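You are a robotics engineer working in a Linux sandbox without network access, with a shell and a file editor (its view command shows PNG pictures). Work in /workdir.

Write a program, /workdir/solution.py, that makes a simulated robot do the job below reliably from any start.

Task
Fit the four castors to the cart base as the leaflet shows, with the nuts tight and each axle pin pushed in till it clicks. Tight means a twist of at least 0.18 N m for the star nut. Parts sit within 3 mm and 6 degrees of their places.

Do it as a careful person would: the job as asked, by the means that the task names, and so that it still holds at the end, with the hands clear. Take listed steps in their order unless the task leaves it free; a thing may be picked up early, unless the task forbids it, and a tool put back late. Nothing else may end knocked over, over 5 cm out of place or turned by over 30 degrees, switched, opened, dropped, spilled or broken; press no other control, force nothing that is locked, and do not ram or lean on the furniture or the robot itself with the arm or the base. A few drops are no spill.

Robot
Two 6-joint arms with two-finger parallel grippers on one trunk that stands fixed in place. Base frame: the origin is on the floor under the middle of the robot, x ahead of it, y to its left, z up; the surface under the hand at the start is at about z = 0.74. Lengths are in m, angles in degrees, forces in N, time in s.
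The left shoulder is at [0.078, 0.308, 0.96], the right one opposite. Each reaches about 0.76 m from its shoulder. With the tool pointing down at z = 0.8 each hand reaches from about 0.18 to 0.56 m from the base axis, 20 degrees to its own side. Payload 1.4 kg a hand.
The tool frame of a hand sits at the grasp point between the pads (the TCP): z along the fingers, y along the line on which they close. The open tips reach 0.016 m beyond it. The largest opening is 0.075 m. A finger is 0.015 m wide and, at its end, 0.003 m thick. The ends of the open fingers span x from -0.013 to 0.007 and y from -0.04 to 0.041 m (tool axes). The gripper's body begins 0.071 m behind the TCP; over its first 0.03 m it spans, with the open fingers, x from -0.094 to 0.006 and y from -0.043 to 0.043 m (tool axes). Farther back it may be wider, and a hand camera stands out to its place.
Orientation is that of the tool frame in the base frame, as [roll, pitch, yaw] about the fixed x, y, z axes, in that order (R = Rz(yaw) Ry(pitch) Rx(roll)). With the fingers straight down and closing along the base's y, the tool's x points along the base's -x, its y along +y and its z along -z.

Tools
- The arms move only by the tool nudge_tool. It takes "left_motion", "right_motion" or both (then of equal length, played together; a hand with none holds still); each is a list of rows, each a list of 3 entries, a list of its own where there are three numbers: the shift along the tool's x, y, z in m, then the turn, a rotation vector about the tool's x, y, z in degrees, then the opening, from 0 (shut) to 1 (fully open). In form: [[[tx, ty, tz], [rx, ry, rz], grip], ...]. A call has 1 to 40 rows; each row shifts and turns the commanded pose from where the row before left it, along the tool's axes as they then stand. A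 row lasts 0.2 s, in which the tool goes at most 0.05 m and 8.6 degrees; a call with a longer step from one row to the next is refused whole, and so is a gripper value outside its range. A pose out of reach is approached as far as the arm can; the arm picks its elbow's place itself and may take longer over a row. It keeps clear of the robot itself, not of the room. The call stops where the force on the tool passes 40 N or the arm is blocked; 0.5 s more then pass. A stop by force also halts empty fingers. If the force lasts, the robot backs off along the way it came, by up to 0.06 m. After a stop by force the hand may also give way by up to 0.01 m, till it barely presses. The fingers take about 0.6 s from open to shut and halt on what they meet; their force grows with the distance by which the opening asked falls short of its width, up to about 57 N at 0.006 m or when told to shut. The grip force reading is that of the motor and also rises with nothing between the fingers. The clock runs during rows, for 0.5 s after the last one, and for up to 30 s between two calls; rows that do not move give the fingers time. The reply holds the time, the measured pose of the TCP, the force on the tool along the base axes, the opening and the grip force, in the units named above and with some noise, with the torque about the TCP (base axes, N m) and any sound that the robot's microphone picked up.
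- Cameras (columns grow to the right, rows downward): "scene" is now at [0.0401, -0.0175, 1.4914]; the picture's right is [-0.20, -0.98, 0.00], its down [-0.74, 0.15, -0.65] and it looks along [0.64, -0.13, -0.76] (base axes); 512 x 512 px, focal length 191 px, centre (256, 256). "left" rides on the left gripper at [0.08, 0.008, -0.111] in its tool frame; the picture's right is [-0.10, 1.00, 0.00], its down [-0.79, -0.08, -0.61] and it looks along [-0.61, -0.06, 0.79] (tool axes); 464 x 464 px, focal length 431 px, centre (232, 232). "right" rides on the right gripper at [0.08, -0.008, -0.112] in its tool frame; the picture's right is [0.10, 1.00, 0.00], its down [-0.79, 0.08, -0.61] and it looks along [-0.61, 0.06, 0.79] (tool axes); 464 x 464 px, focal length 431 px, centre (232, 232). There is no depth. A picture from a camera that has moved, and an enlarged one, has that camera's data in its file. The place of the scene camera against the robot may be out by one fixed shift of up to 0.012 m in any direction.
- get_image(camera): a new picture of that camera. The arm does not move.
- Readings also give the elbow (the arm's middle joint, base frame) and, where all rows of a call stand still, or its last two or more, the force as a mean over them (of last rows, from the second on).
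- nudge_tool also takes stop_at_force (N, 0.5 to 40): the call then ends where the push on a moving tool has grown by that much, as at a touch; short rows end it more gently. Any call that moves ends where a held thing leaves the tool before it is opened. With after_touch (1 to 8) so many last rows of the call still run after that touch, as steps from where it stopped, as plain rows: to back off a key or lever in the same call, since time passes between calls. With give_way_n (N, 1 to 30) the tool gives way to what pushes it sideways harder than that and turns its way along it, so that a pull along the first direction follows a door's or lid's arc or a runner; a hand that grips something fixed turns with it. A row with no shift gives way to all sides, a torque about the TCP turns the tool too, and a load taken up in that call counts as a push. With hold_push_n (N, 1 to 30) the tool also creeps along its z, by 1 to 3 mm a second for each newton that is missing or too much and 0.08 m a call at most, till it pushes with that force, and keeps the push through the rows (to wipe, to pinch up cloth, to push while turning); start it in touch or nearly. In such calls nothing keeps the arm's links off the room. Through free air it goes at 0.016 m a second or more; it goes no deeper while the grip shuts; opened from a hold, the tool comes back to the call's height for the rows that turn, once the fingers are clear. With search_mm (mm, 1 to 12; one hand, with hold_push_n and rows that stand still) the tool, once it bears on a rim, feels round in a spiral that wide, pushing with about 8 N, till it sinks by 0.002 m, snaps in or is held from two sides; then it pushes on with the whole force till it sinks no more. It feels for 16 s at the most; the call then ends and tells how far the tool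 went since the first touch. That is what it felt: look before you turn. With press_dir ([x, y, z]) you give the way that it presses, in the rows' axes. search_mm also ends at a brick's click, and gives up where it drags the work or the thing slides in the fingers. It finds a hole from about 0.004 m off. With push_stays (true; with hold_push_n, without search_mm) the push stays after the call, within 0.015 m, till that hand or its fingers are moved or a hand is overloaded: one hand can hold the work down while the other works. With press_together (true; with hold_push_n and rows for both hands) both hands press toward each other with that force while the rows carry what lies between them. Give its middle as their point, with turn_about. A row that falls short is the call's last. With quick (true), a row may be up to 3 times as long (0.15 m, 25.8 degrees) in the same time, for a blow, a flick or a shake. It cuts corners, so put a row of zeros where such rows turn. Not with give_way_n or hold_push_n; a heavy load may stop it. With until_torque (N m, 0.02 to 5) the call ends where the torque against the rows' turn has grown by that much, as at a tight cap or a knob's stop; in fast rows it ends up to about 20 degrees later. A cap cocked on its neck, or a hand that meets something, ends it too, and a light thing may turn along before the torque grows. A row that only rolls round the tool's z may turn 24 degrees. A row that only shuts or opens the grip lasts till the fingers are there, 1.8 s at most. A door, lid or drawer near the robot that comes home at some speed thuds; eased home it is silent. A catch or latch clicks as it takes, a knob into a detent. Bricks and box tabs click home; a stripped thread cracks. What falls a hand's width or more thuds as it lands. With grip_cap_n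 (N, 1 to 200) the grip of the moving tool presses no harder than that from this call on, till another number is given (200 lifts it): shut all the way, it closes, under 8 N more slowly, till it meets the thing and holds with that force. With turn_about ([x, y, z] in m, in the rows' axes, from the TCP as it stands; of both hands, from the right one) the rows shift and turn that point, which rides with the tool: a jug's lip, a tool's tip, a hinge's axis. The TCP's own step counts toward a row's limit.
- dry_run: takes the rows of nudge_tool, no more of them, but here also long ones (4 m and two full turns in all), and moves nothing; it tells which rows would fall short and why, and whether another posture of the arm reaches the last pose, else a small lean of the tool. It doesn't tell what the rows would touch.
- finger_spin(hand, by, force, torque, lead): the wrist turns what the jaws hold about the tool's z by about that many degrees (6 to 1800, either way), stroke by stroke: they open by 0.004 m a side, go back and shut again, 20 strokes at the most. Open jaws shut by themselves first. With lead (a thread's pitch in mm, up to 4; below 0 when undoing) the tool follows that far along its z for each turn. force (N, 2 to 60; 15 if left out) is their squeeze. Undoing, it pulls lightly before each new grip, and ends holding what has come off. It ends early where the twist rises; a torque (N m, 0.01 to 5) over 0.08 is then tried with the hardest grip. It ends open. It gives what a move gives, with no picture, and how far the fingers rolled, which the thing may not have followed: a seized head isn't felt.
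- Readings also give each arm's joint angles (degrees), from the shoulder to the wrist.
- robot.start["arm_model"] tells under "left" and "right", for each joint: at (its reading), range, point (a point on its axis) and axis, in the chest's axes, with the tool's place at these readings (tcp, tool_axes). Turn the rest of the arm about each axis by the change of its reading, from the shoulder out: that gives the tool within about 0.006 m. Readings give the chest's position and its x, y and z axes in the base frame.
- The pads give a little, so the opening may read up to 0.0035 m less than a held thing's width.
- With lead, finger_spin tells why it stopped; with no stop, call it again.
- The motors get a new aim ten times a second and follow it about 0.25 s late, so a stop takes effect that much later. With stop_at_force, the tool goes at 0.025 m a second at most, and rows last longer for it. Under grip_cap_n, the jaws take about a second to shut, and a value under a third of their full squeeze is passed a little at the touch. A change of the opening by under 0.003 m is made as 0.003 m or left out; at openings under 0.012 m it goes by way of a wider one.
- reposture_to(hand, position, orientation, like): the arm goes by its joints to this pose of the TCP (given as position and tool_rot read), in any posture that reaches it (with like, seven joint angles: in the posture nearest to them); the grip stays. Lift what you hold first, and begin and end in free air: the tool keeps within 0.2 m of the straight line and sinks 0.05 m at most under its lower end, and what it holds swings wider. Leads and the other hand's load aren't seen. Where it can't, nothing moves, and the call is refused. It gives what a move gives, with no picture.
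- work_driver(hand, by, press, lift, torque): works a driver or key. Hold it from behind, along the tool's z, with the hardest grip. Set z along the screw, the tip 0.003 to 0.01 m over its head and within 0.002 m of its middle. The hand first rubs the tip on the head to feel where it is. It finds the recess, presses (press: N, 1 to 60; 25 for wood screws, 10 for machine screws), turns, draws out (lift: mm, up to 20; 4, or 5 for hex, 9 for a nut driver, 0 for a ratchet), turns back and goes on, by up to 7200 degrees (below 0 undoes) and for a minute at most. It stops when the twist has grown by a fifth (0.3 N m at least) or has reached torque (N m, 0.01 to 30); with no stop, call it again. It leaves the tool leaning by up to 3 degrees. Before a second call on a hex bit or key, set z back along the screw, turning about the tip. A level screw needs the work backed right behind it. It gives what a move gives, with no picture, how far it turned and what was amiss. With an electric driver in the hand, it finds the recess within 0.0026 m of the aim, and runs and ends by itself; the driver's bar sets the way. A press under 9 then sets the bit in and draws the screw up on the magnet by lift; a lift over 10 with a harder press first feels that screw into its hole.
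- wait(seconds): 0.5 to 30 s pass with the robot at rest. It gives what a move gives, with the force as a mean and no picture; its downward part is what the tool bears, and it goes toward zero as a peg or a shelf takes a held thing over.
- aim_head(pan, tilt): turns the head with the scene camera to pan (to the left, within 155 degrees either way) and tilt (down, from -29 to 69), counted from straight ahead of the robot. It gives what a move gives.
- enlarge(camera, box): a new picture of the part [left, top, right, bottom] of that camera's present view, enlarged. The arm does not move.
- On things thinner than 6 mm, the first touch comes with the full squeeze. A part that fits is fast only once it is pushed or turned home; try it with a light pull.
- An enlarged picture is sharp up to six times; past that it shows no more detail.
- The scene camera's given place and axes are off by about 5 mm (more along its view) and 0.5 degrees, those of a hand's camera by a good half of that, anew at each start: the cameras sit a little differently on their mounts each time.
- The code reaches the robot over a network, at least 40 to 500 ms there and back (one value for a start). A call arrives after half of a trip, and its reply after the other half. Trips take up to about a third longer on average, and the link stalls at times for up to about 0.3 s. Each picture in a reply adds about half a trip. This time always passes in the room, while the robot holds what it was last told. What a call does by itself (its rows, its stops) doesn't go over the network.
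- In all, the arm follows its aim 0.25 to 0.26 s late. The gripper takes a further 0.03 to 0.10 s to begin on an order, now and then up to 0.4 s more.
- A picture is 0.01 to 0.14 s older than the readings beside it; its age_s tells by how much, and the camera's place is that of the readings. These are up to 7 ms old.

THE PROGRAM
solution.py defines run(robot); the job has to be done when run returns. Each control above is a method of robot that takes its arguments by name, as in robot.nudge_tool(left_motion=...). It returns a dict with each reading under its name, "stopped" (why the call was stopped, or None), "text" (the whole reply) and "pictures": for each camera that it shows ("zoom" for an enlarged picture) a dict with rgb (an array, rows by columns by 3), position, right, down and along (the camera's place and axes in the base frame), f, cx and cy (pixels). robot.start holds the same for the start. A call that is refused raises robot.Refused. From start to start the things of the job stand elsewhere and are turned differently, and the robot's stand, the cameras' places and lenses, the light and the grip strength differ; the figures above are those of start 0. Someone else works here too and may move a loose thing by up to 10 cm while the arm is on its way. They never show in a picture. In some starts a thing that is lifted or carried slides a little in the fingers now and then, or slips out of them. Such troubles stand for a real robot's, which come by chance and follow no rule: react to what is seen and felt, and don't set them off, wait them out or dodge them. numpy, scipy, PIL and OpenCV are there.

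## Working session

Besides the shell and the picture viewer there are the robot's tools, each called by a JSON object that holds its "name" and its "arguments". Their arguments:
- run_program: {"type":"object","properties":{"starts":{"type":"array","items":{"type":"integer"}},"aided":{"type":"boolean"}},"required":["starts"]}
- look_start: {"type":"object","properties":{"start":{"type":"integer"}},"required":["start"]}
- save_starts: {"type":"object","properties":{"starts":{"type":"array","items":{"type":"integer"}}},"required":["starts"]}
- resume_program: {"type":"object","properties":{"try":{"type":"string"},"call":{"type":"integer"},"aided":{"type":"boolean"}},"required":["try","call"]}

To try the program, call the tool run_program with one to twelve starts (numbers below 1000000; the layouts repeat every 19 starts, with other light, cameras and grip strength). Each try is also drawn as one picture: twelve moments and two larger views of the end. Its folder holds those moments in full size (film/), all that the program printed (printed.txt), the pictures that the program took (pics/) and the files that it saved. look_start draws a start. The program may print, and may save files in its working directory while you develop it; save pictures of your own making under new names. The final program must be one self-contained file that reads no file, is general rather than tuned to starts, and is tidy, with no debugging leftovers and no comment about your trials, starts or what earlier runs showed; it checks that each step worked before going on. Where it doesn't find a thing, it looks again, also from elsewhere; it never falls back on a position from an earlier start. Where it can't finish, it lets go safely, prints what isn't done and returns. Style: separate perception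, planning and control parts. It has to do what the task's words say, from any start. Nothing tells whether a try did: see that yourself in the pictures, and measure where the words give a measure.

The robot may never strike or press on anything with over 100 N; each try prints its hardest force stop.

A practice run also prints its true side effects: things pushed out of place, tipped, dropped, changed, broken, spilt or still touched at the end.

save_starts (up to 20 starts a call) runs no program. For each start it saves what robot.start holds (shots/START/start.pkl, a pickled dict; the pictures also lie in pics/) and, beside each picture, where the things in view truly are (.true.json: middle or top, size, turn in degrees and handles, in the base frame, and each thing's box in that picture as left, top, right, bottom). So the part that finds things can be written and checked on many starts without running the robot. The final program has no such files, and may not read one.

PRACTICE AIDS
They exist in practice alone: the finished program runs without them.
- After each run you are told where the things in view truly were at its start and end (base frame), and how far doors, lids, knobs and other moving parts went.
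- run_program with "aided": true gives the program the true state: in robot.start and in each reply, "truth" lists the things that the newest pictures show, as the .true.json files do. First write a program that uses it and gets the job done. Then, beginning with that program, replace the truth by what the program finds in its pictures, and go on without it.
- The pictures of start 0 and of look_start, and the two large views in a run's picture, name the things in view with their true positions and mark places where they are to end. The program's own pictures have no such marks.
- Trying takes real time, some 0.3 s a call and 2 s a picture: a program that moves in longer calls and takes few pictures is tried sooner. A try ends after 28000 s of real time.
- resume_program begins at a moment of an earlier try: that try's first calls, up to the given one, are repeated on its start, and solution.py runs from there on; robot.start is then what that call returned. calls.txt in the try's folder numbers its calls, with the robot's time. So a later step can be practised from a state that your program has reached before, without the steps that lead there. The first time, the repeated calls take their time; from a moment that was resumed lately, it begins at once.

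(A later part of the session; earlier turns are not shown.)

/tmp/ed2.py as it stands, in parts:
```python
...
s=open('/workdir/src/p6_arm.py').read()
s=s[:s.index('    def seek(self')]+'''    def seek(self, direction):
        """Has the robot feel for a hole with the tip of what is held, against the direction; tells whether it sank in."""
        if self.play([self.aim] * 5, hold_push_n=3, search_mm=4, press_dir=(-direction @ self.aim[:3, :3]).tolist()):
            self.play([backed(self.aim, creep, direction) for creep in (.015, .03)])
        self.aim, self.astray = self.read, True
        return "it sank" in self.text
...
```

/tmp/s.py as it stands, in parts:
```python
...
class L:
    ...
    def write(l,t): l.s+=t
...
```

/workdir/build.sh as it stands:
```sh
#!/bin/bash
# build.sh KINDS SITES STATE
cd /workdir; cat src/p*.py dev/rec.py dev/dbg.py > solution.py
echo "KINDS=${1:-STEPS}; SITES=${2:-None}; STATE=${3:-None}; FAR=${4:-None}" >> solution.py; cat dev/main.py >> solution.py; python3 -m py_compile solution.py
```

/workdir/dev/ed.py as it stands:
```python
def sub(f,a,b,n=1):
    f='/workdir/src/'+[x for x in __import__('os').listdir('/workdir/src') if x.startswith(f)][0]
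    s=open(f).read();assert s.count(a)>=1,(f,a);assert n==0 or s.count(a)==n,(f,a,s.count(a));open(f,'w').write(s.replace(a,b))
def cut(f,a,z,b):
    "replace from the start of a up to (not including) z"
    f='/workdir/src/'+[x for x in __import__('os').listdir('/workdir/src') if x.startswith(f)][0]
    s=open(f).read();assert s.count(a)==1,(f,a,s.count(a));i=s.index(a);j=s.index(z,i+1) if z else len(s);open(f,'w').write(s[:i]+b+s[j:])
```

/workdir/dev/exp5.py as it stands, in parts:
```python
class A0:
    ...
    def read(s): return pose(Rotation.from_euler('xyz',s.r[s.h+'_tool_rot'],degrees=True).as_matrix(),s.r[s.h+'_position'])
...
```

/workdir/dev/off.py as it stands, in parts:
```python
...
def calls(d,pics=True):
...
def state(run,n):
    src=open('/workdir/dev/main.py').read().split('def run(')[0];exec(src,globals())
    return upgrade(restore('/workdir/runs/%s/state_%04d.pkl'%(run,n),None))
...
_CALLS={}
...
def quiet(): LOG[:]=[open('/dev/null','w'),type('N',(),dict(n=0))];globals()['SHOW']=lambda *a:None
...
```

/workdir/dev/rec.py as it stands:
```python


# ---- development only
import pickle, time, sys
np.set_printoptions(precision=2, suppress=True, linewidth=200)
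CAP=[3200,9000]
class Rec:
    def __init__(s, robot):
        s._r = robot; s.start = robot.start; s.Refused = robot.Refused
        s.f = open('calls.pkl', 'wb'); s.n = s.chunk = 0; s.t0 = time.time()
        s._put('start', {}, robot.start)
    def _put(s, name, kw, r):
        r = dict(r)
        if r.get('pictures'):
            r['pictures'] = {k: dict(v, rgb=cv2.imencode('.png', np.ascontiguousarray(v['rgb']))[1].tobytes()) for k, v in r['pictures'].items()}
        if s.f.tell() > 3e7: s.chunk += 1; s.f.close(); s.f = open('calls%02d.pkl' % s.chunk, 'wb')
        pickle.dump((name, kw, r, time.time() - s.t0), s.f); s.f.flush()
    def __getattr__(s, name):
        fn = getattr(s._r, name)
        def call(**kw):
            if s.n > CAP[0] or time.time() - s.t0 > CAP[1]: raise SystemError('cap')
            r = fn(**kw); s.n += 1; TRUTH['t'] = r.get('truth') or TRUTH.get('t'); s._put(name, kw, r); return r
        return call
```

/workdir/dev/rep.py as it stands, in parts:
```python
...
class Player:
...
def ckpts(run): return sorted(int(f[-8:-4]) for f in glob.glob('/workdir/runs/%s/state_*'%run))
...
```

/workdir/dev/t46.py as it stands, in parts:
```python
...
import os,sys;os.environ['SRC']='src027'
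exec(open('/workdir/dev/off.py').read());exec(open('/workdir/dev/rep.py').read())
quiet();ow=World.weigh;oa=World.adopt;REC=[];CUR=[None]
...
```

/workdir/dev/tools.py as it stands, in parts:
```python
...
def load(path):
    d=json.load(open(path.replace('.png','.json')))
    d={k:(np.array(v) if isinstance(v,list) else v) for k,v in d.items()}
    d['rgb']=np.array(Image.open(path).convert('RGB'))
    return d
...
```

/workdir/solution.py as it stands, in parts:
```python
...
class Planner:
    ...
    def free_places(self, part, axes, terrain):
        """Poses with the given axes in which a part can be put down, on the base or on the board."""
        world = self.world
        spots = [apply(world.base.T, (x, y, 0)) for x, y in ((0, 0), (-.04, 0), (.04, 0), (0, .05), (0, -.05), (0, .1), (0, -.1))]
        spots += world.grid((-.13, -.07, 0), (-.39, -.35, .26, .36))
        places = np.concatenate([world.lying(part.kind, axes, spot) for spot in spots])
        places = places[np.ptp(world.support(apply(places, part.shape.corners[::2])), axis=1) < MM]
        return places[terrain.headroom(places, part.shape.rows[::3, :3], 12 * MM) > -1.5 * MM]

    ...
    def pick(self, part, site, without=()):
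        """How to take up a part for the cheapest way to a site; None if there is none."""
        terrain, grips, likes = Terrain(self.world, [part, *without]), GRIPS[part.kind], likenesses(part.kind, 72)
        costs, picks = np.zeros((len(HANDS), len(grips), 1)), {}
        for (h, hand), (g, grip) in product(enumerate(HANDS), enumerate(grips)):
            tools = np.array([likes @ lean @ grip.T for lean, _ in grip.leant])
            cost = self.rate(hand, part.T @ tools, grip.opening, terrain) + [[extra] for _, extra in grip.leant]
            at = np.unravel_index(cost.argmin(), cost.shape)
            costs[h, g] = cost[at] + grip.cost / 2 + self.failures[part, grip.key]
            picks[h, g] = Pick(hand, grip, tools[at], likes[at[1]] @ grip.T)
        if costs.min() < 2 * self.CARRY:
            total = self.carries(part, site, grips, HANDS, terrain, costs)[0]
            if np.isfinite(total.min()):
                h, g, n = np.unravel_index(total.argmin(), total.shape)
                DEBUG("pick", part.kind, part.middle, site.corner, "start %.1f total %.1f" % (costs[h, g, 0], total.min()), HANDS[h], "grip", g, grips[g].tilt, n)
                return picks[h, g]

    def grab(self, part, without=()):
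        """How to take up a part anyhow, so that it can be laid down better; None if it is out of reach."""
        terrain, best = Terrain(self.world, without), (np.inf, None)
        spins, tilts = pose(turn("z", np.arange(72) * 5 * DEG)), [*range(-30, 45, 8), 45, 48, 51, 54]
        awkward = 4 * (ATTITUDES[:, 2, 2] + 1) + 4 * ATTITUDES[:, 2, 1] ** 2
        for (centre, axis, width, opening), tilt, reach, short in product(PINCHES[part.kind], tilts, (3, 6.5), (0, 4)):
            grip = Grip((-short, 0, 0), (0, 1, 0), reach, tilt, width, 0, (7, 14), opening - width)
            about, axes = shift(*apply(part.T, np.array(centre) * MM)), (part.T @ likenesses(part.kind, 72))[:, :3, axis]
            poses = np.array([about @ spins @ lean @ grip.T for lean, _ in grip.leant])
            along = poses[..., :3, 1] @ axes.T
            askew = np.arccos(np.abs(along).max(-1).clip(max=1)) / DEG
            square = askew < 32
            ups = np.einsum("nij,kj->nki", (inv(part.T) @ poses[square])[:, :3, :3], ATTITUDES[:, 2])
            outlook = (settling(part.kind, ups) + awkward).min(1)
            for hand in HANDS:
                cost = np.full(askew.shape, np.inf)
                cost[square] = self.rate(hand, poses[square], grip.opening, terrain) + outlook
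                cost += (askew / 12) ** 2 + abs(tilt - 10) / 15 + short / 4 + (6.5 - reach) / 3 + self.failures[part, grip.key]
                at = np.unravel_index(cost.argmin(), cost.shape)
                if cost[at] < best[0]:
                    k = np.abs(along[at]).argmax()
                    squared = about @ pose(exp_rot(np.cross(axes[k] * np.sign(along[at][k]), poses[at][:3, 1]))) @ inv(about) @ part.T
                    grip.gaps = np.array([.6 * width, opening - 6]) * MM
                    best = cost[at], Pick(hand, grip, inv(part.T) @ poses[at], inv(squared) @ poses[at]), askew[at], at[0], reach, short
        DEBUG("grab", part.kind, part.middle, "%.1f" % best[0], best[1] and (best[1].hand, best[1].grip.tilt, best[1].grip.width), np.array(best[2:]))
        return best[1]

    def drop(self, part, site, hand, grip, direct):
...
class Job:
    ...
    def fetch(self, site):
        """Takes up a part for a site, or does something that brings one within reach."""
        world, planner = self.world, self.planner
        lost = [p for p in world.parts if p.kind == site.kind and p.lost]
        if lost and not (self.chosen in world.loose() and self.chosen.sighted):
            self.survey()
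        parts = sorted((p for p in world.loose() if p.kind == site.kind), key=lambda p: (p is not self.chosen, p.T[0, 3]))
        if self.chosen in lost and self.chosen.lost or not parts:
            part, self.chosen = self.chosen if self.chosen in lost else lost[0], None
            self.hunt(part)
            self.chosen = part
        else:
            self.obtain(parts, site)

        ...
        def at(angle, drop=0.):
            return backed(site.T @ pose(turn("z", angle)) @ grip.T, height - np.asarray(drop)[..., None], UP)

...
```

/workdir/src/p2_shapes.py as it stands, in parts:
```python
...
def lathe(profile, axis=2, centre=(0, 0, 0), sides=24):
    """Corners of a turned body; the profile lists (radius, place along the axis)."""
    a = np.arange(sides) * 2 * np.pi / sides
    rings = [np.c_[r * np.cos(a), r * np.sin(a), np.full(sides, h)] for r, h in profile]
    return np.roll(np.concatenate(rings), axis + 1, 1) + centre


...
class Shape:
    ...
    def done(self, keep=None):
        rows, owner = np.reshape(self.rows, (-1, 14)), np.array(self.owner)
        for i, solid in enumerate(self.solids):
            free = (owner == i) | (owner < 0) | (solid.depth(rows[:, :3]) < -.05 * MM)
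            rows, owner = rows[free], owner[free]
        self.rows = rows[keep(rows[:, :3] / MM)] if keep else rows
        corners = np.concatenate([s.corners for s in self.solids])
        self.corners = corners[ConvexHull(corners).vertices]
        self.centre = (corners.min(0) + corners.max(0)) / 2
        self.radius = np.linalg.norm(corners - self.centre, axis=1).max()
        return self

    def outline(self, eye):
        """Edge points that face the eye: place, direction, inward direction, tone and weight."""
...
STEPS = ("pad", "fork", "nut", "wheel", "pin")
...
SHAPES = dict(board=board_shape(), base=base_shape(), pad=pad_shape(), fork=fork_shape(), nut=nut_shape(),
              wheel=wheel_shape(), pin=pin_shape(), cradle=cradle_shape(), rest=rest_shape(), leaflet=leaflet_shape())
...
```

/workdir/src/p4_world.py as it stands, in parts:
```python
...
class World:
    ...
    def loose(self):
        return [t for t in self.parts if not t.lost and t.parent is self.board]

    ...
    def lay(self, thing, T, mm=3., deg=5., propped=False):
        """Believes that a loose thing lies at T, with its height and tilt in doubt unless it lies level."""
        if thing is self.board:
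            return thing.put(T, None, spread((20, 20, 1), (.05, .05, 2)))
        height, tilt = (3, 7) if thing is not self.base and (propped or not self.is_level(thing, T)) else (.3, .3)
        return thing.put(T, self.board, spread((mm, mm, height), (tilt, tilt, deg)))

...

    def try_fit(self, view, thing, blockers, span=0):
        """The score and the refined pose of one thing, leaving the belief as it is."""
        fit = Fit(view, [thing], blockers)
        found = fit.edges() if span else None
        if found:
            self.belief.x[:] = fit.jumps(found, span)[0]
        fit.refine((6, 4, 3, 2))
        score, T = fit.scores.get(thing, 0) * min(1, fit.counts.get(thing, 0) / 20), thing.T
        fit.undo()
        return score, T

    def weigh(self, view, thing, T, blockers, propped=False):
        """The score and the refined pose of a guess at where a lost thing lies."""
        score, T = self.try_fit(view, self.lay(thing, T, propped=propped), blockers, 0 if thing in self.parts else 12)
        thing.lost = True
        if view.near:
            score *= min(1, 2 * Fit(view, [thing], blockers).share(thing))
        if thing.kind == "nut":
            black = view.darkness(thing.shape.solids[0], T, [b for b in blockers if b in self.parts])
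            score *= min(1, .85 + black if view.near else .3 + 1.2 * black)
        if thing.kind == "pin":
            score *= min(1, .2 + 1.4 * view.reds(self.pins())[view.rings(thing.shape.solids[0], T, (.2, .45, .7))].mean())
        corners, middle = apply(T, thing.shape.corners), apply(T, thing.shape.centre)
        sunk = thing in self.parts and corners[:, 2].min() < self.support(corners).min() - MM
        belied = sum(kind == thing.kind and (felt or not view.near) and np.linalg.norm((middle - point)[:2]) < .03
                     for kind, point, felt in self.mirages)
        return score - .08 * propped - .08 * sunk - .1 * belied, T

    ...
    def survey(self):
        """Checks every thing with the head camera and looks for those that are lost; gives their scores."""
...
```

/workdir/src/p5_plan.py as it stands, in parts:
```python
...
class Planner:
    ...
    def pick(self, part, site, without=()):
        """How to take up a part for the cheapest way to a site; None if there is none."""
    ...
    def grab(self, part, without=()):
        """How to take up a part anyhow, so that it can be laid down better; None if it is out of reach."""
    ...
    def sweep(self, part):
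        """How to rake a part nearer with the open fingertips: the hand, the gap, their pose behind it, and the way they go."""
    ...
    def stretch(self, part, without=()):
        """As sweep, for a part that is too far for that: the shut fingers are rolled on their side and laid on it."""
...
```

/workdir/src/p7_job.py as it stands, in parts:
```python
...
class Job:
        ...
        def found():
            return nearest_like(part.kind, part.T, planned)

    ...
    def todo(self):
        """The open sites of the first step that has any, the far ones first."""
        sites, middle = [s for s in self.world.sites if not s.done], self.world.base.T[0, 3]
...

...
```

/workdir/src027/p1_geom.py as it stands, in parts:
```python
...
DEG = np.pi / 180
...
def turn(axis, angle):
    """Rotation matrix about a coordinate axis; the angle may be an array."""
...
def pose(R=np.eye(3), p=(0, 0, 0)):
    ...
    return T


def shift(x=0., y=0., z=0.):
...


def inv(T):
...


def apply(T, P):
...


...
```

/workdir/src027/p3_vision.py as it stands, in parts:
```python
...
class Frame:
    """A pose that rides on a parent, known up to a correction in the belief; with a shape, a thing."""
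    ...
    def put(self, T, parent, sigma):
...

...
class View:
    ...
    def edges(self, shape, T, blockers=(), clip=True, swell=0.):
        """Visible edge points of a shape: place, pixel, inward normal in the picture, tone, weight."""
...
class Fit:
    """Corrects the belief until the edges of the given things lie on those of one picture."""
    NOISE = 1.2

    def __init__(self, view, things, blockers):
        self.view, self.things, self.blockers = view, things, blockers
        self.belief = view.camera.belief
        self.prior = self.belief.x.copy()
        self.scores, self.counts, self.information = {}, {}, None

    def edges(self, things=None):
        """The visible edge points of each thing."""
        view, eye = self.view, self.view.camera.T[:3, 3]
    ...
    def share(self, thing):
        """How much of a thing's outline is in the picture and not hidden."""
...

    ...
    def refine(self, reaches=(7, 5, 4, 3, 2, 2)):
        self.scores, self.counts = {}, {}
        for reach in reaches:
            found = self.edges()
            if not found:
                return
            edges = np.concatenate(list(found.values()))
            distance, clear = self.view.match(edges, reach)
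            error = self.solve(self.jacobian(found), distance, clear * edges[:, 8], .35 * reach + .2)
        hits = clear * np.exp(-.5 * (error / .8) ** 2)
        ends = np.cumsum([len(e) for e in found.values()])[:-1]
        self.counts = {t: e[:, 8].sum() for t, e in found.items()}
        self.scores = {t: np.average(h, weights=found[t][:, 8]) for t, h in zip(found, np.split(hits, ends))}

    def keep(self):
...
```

```bash
cd /workdir && python3 - <<'E'
exec(open('/workdir/dev/ed.py').read())
sub('p2','''        self.radius = np.linalg.norm(corners - self.centre, axis=1).max()
        return self
''','''        self.radius = np.linalg.norm(corners - self.centre, axis=1).max()
        self.usual_count = self.outline(np.array([.12, .16, .3]))[:, 10].sum()
        return self
''')
sub('p3','''    NOISE = 1.2
''','''    NOISE = 1.2
    DIRECTIONS = lathe([(1, 0)], sides=12)[:6, :2]
''')
sub('p3','''        self.scores, self.counts, self.information = {}, {}, None
''','''        self.scores, self.counts, self.weakest, self.information = {}, {}, {}, None
''')
sub('p3','''        self.scores = {t: np.average(h, weights=found[t][:, 8]) for t, h in zip(found, np.split(hits, ends))}
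''','''        for (thing, edges), hit in zip(found.items(), np.split(hits, ends)):
            self.scores[thing] = np.average(hit, weights=edges[:, 8])
            self.weakest[thing] = np.average(hit * (self.DIRECTIONS @ edges[:, 5:7].T) ** 4, 1, edges[:, 8]).min()

    def doubtless(self, thing):
        """How little a fit can be chance, from 0 to 1: most of the thing is seen, and edges of every direction fit."""
        return min(1, self.counts.get(thing, 0) / (.7 * thing.shape.usual_count)) * min(1, .35 + 9 * self.weakest.get(thing, 0))
''')
sub('p4','''    def try_fit(self, view, thing, blockers, span=0):''','''    def try_fit(self, view, thing, blockers, span=0, wary=False):''')
sub('p4','''        score, T = fit.scores.get(thing, 0) * min(1, fit.counts.get(thing, 0) / 20), thing.T
''','''        score, T = fit.scores.get(thing, 0) * (fit.doubtless(thing) if wary else min(1, fit.counts.get(thing, 0) / 20)), thing.T
''')
sub('p4','''        score, T = self.try_fit(view, self.lay(thing, T, propped=propped), blockers, 0 if thing in self.parts else 12)
        thing.lost = True
        if view.near:
            score *= min(1, 2 * Fit(view, [thing], blockers).share(thing))
''','''        small = thing in self.parts
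        score, T = self.try_fit(view, self.lay(thing, T, propped=propped), blockers, 0 if small else 12, small)
        thing.lost = True
''')
sub('p4','''sunk = thing in self.parts and corners''','''sunk = small and corners''')
exec(open('/workdir/dev/off.py').read())
print({k:round(s.usual_count) for k,s in SHAPES.items()})
E
cat >> dev/off.py <<'E'
_up=upgrade
def upgrade(job):
    job=_up(job);W=job.world
    if 'leaflet' in SHAPES and not isinstance(W.leaflet,Frame):
        y=W.leaflet;W.leaflet=Frame(W.belief,'leaflet').put(W.board.T@shift(.225,y,-.009),W.board,0);W.holders.insert(0,W.leaflet);job.refusals=Counter()
    return job
E
cat > dev/t49.py <<'E'
"""first survey again, on recorded pictures"""
import sys
exec(open('/workdir/dev/off.py').read());exec(open('/workdir/dev/rep.py').read())
def first(run,n=14):
    f=open('runs/%s/calls.pkl'%run,'rb');return [pickle.load(f) for _ in range(n)]
quiet()
for r in sys.argv[1:]:
    C=first(r);_CALLS.clear();_CALLS[r]=C
    R=Player(r,0);job=Job(R);W=job.world;R.n=[i for i,c in enumerate(C) if c[0]=='aim_head'][0]-1
    t=time.time();W.survey()
    print(r,'lost',[p.kind for p in W.parts if p.lost],' '.join('%s %.2f'%(k,min(p.score for p in W.parts if p.kind==k)) for k in STEPS),'tilted',[p.kind for p in W.loose() if p.kind!='pin' and p.T[2,2]<.99],'%.0fs'%(time.time()-t),flush=True)
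E
(python3 dev/t49.py 027_start12{2..9} 027_start130 > /tmp/a.log &  python3 dev/t49.py 027_start13{1..3} 026_start11{6,8,9} 024_start1{21,20,17,15} > /tmp/b.log; wait); cat /tmp/a.log /tmp/b.log
```

```text
{'board': 454, 'base': 349, 'pad': 132, 'fork': 253, 'nut': 100, 'wheel': 111, 'pin': 74, 'cradle': 0, 'rest': 0, 'leaflet': 145}
027_start122 lost [] pad 0.69 fork 0.61 nut 0.68 wheel 0.72 pin 0.75 tilted [] 15s
027_start123 lost [] pad 0.69 fork 0.57 nut 0.55 wheel 0.65 pin 0.73 tilted ['nut', 'nut', 'nut'] 19s
027_start124 lost [] pad 0.71 fork 0.60 nut 0.70 wheel 0.71 pin 0.74 tilted ['nut', 'nut'] 18s
027_start125 lost [] pad 0.75 fork 0.62 nut 0.61 wheel 0.68 pin 0.75 tilted [] 16s
027_start126 lost [] pad 0.71 fork 0.59 nut 0.64 wheel 0.67 pin 0.73 tilted ['nut'] 17s
027_start127 lost [] pad 0.77 fork 0.63 nut 0.63 wheel 0.69 pin 0.76 tilted ['nut'] 17s
027_start128 lost [] pad 0.76 fork 0.68 nut 0.43 wheel 0.70 pin 0.75 tilted ['nut'] 18s
027_start129 lost [] pad 0.75 fork 0.64 nut 0.71 wheel 0.70 pin 0.76 tilted [] 15s
027_start130 lost [] pad 0.73 fork 0.62 nut 0.51 wheel 0.70 pin 0.76 tilted ['nut'] 17s
027_start131 lost [] pad 0.70 fork 0.60 nut 0.59 wheel 0.69 pin 0.74 tilted [] 17s
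027_start132 lost [] pad 0.65 fork 0.59 nut 0.66 wheel 0.70 pin 0.75 tilted ['nut'] 19s
027_start133 lost [] pad 0.82 fork 0.69 nut 0.66 wheel 0.71 pin 0.76 tilted ['nut'] 17s
026_start116 lost [] pad 0.73 fork 0.67 nut 0.71 wheel 0.68 pin 0.76 tilted ['nut'] 17s
026_start118 lost [] pad 0.74 fork 0.64 nut 0.64 wheel 0.68 pin 0.74 tilted ['nut'] 17s
026_start119 lost [] pad 0.69 fork 0.60 nut 0.69 wheel 0.67 pin 0.73 tilted [] 16s
024_start121 lost [] pad 0.72 fork 0.64 nut 0.70 wheel 0.71 pin 0.75 tilted [] 17s
024_start120 lost [] pad 0.80 fork 0.62 nut 0.65 wheel 0.68 pin 0.75 tilted [] 18s
024_start117 lost [] pad 0.79 fork 0.63 nut 0.62 wheel 0.70 pin 0.74 tilted [] 16s
024_start115 lost [] pad 0.77 fork 0.60 nut 0.64 wheel 0.69 pin 0.74 tilted [] 15s
```

```bash
cd /workdir && grep -h "adopt nut" runs/027_start128/log.txt runs/027_start130/log.txt | grep "^\[[0-9]\]\|^\[1[0-9]\]" ; diff <(cat src027/p*.py) <(cat src/p*.py) | grep -c '^[<>]'; (timeout 500 python3 dev/smoke.py 027_start125 > /tmp/s1.log 2>&1 & timeout 500 python3 dev/smoke.py 027_start133 > /tmp/s2.log 2>&1; wait); cat /tmp/s1.log /tmp/s2.log
```

```text
[10] adopt nut 4 0 [0.75 0.74 0.71 0.43 0.32 0.32 0.24 0.22 0.2  0.11]
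[10] adopt nut 4 0 [0.75 0.67 0.65 0.51 0.39 0.24 0.21 0.2  0.16 0.12]
97
027_start125 pad:++++ fork:++++ nut:++++ wheel:++++ pin:++++ 59 goes 1135 calls 3539 rows 12 s
027_start133 pad:++++ fork:++++ nut:++++ wheel:++++ pin:++++ 63 goes 1167 calls 3504 rows 13 s
```

```bash
cd /workdir && grep -n "DEBUG\|SHOW\|HEARD\|TRUE" src/p*.py | cut -c1-110 | wc -l; sed -n 1,32p src/p1_geom.py; grep -n "if .*DEBUG\|: DEBUG" src/p*.py
```

```text
32
"""Fits four castors to a cart base: pads, forks, star nuts, wheels and axle pins."""
from collections import Counter
from contextlib import suppress
from copy import copy
from itertools import combinations, product

import cv2
import numpy as np
from scipy.spatial import ConvexHull
from scipy.spatial.transform import Rotation

MM = 1e-3
DEG = np.pi / 180
HANDS = ("left", "right")


# ---------------------------------------------------------------- geometry

def turn(axis, angle):
    """Rotation matrix about a coordinate axis; the angle may be an array."""
    c, s = np.cos(angle), np.sin(angle)
    i = "xyz".index(axis)
    j, k = (i + 1) % 3, (i + 2) % 3
    R = np.zeros(np.shape(angle) + (3, 3))
    R[..., i, i] = 1
    R[..., j, j] = R[..., k, k] = c
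    R[..., k, j], R[..., j, k] = s, -s
    return R


def pose(R=np.eye(3), p=(0, 0, 0)):
    T = np.zeros(np.broadcast_shapes(np.shape(R)[:-2], np.shape(p)[:-1]) + (4, 4))
```

```bash
cd /workdir && grep "=====\|grab\|stretch\|pick nut" runs/027_start133/log.txt | sed -n '/\[8[0-9][0-9]\]/,$p' | cut -c1-140 | sed -n 1,14p; cat > dev/t50.py <<'E'
exec(open('/workdir/dev/off.py').read());exec(open('/workdir/dev/rep.py').read())
run='027_start133';print(ckpts(run))
job=state(run,[c for c in ckpts(run) if c<1110][-1]);W=job.world
W.leaflet.put(W.board.T@pose(turn('z',8.7*DEG),(.248,-.0974,-.0086)),W.board,0)
site=job.todo()[0];print(site.kind)
for p in W.loose():
    if p.kind=='nut':
        print(apply(inv(W.board.T),p.middle),job.planner.pick(p,site),job.planner.grab(p),job.planner.sweep(p)[:2],job.planner.stretch(p)[:2])
E
python3 dev/t50.py
```

```text
[833] ===== nut (1, 1) [ 0.49 -0.02]
[833] pick nut [ 0.54 -0.45  0.75] (1, 1) start 0.0 total 0.4 right grip 2 0 0
[855] pick nut [ 0.55 -0.41  0.75] (1, 1) start 0.0 total 0.4 right grip 2 0 0
[980] ===== nut (-1, -1) [ 0.34 -0.16]
[980] pick nut [ 0.56 -0.54  0.75] (-1, -1) start 0.7 total 1.2 right grip 4 25 0
[1103] ===== nut (-1, 1) [ 0.34 -0.03]
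[1105] grab nut [ 0.7  -0.32  0.75] inf None []
[1105] grab nut [ 0.7  -0.32  0.75] 16.7 ('right', 54, 0.0265) [11.11  1.    3.    4.  ]
[1105] grab wheel [ 0.64 -0.29  0.77] 2.0 ('right', 26, 0.0538) [0.73 0.   6.5  0.  ]
[1135] grab nut [ 0.7  -0.32  0.75] 16.8 ('right', 54, 0.0265) [10.71  1.    3.    4.  ]
[1168] grab nut [ 0.45 -0.    0.8 ] 3.3 ('right', 10, 0.0265) [6.36 4.   6.5  0.  ]
[1183] pick nut [ 0.46 -0.01  0.79] (-1, 1) start 7.0 total 14.0 right grip 7 50 0
[1193] grab nut [0.47 0.03 0.79] 12.7 ('left', 26, 0.0265) [3.46 1.   6.5  4.  ]
[1196] grab nut [0.45 0.04 0.8 ] 12.2 ('left', 34, 0.0265) [1.47 1.   6.5  0.  ]
[84, 154, 201, 253, 448, 520, 591, 660, 716, 833, 980, 1103, 1359]
nut
grab nut [ 0.7  -0.32  0.75] 9.9 ('right', 42, 0.0265) [5.99 3.   6.5  0.  ]
[ 0.19 -0.25  0.  ] None <__main__.Pick object at 0x7f21e0404260> () ()
```

```bash
cd /workdir && cat > final.sh <<'E'
#!/bin/bash
# final.sh [OUT]: the program without its development lines
cd /workdir; python3 - "${1:-solution.py}" <<'P'
import ast,glob,sys
s=''.join(open(f).read() for f in sorted(glob.glob('src/p*.py')))
drop=set()
for n in ast.walk(ast.parse(s)):
    if isinstance(n,ast.Expr) and isinstance(n.value,ast.Call) and getattr(n.value.func,'id','') in('DEBUG','SHOW','HEARD'):
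        drop|=set(range(n.lineno,n.end_lineno+1))
s=''.join(l for k,l in enumerate(s.splitlines(True),1) if k not in drop)
tree=ast.parse(s);assert not any(w in s for w in('DEBUG','SHOW','HEARD','TRUE'))
for f in ast.walk(tree):
    if isinstance(f,ast.FunctionDef):
        names=[n for n in ast.walk(f) if isinstance(n,ast.Name)]
        for v in {n.id for n in names if isinstance(n.ctx,ast.Store)}|{a.arg for a in f.args.args}:
            if v not in('_','self') and not any(n.id==v and isinstance(n.ctx,ast.Load) for n in names): print('unused',f.name,v)
used={n.id for n in ast.walk(tree) if isinstance(n,ast.Name) and isinstance(n.ctx,ast.Load)}|{n.attr for n in ast.walk(tree) if isinstance(n,ast.Attribute) and isinstance(n.ctx,ast.Load)}
for n in ast.walk(tree):
    k=n.name if isinstance(n,(ast.FunctionDef,ast.ClassDef)) else n.id if isinstance(n,ast.Name) and n.id.isupper() else n.attr if isinstance(n,ast.Attribute) else None
    if k and k not in used and not k.startswith('__') and k!='run': print('never read',k)
open(sys.argv[1],'w').write(s);print(len(s.splitlines()),'lines; longest',max(map(len,s.splitlines())))
P
E
chmod +x final.sh; ./final.sh /tmp/final.py
```

```text
unused pick n
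unused fetch planner
2421 lines; longest 144
```

```bash
cd /workdir && python3 - <<'E'
exec(open('/workdir/dev/ed.py').read())
sub('p5',''', inv(squared) @ poses[at]), askew[at], at[0], reach, short''',''', inv(squared) @ poses[at])''')
sub('p5',''', np.array(best[2:]))
        return best[1]''',''')
        return best[1]''')
sub('p5','''h, g, n = np.unravel_index(total.argmin(), total.shape)''','''h, g, _ = np.unravel_index(total.argmin(), total.shape)''')
sub('p5','''grips[g].tilt, n)''','''grips[g].tilt, _)''')
sub('p7','''        world, planner = self.world, self.planner
        lost = [p for p in world.parts''','''        world = self.world
        lost = [p for p in world.parts''')
E
./final.sh /tmp/final.py; python3 dev/smoke.py 027_start130; ./build.sh; tail -n 60 solution.py | grep KINDS=; rm -rf src028; cp -r src src028; df -h /workdir | tail -1
```

```text
2421 lines; longest 144
027_start130 pad:++++ fork:++++ nut:++++ wheel:++++ pin:++++ 57 goes 1109 calls 3454 rows 11 s
KINDS=STEPS; SITES=None; STATE=None; FAR=None
/dev/vda        252G  9.1G   73G  12% /
```

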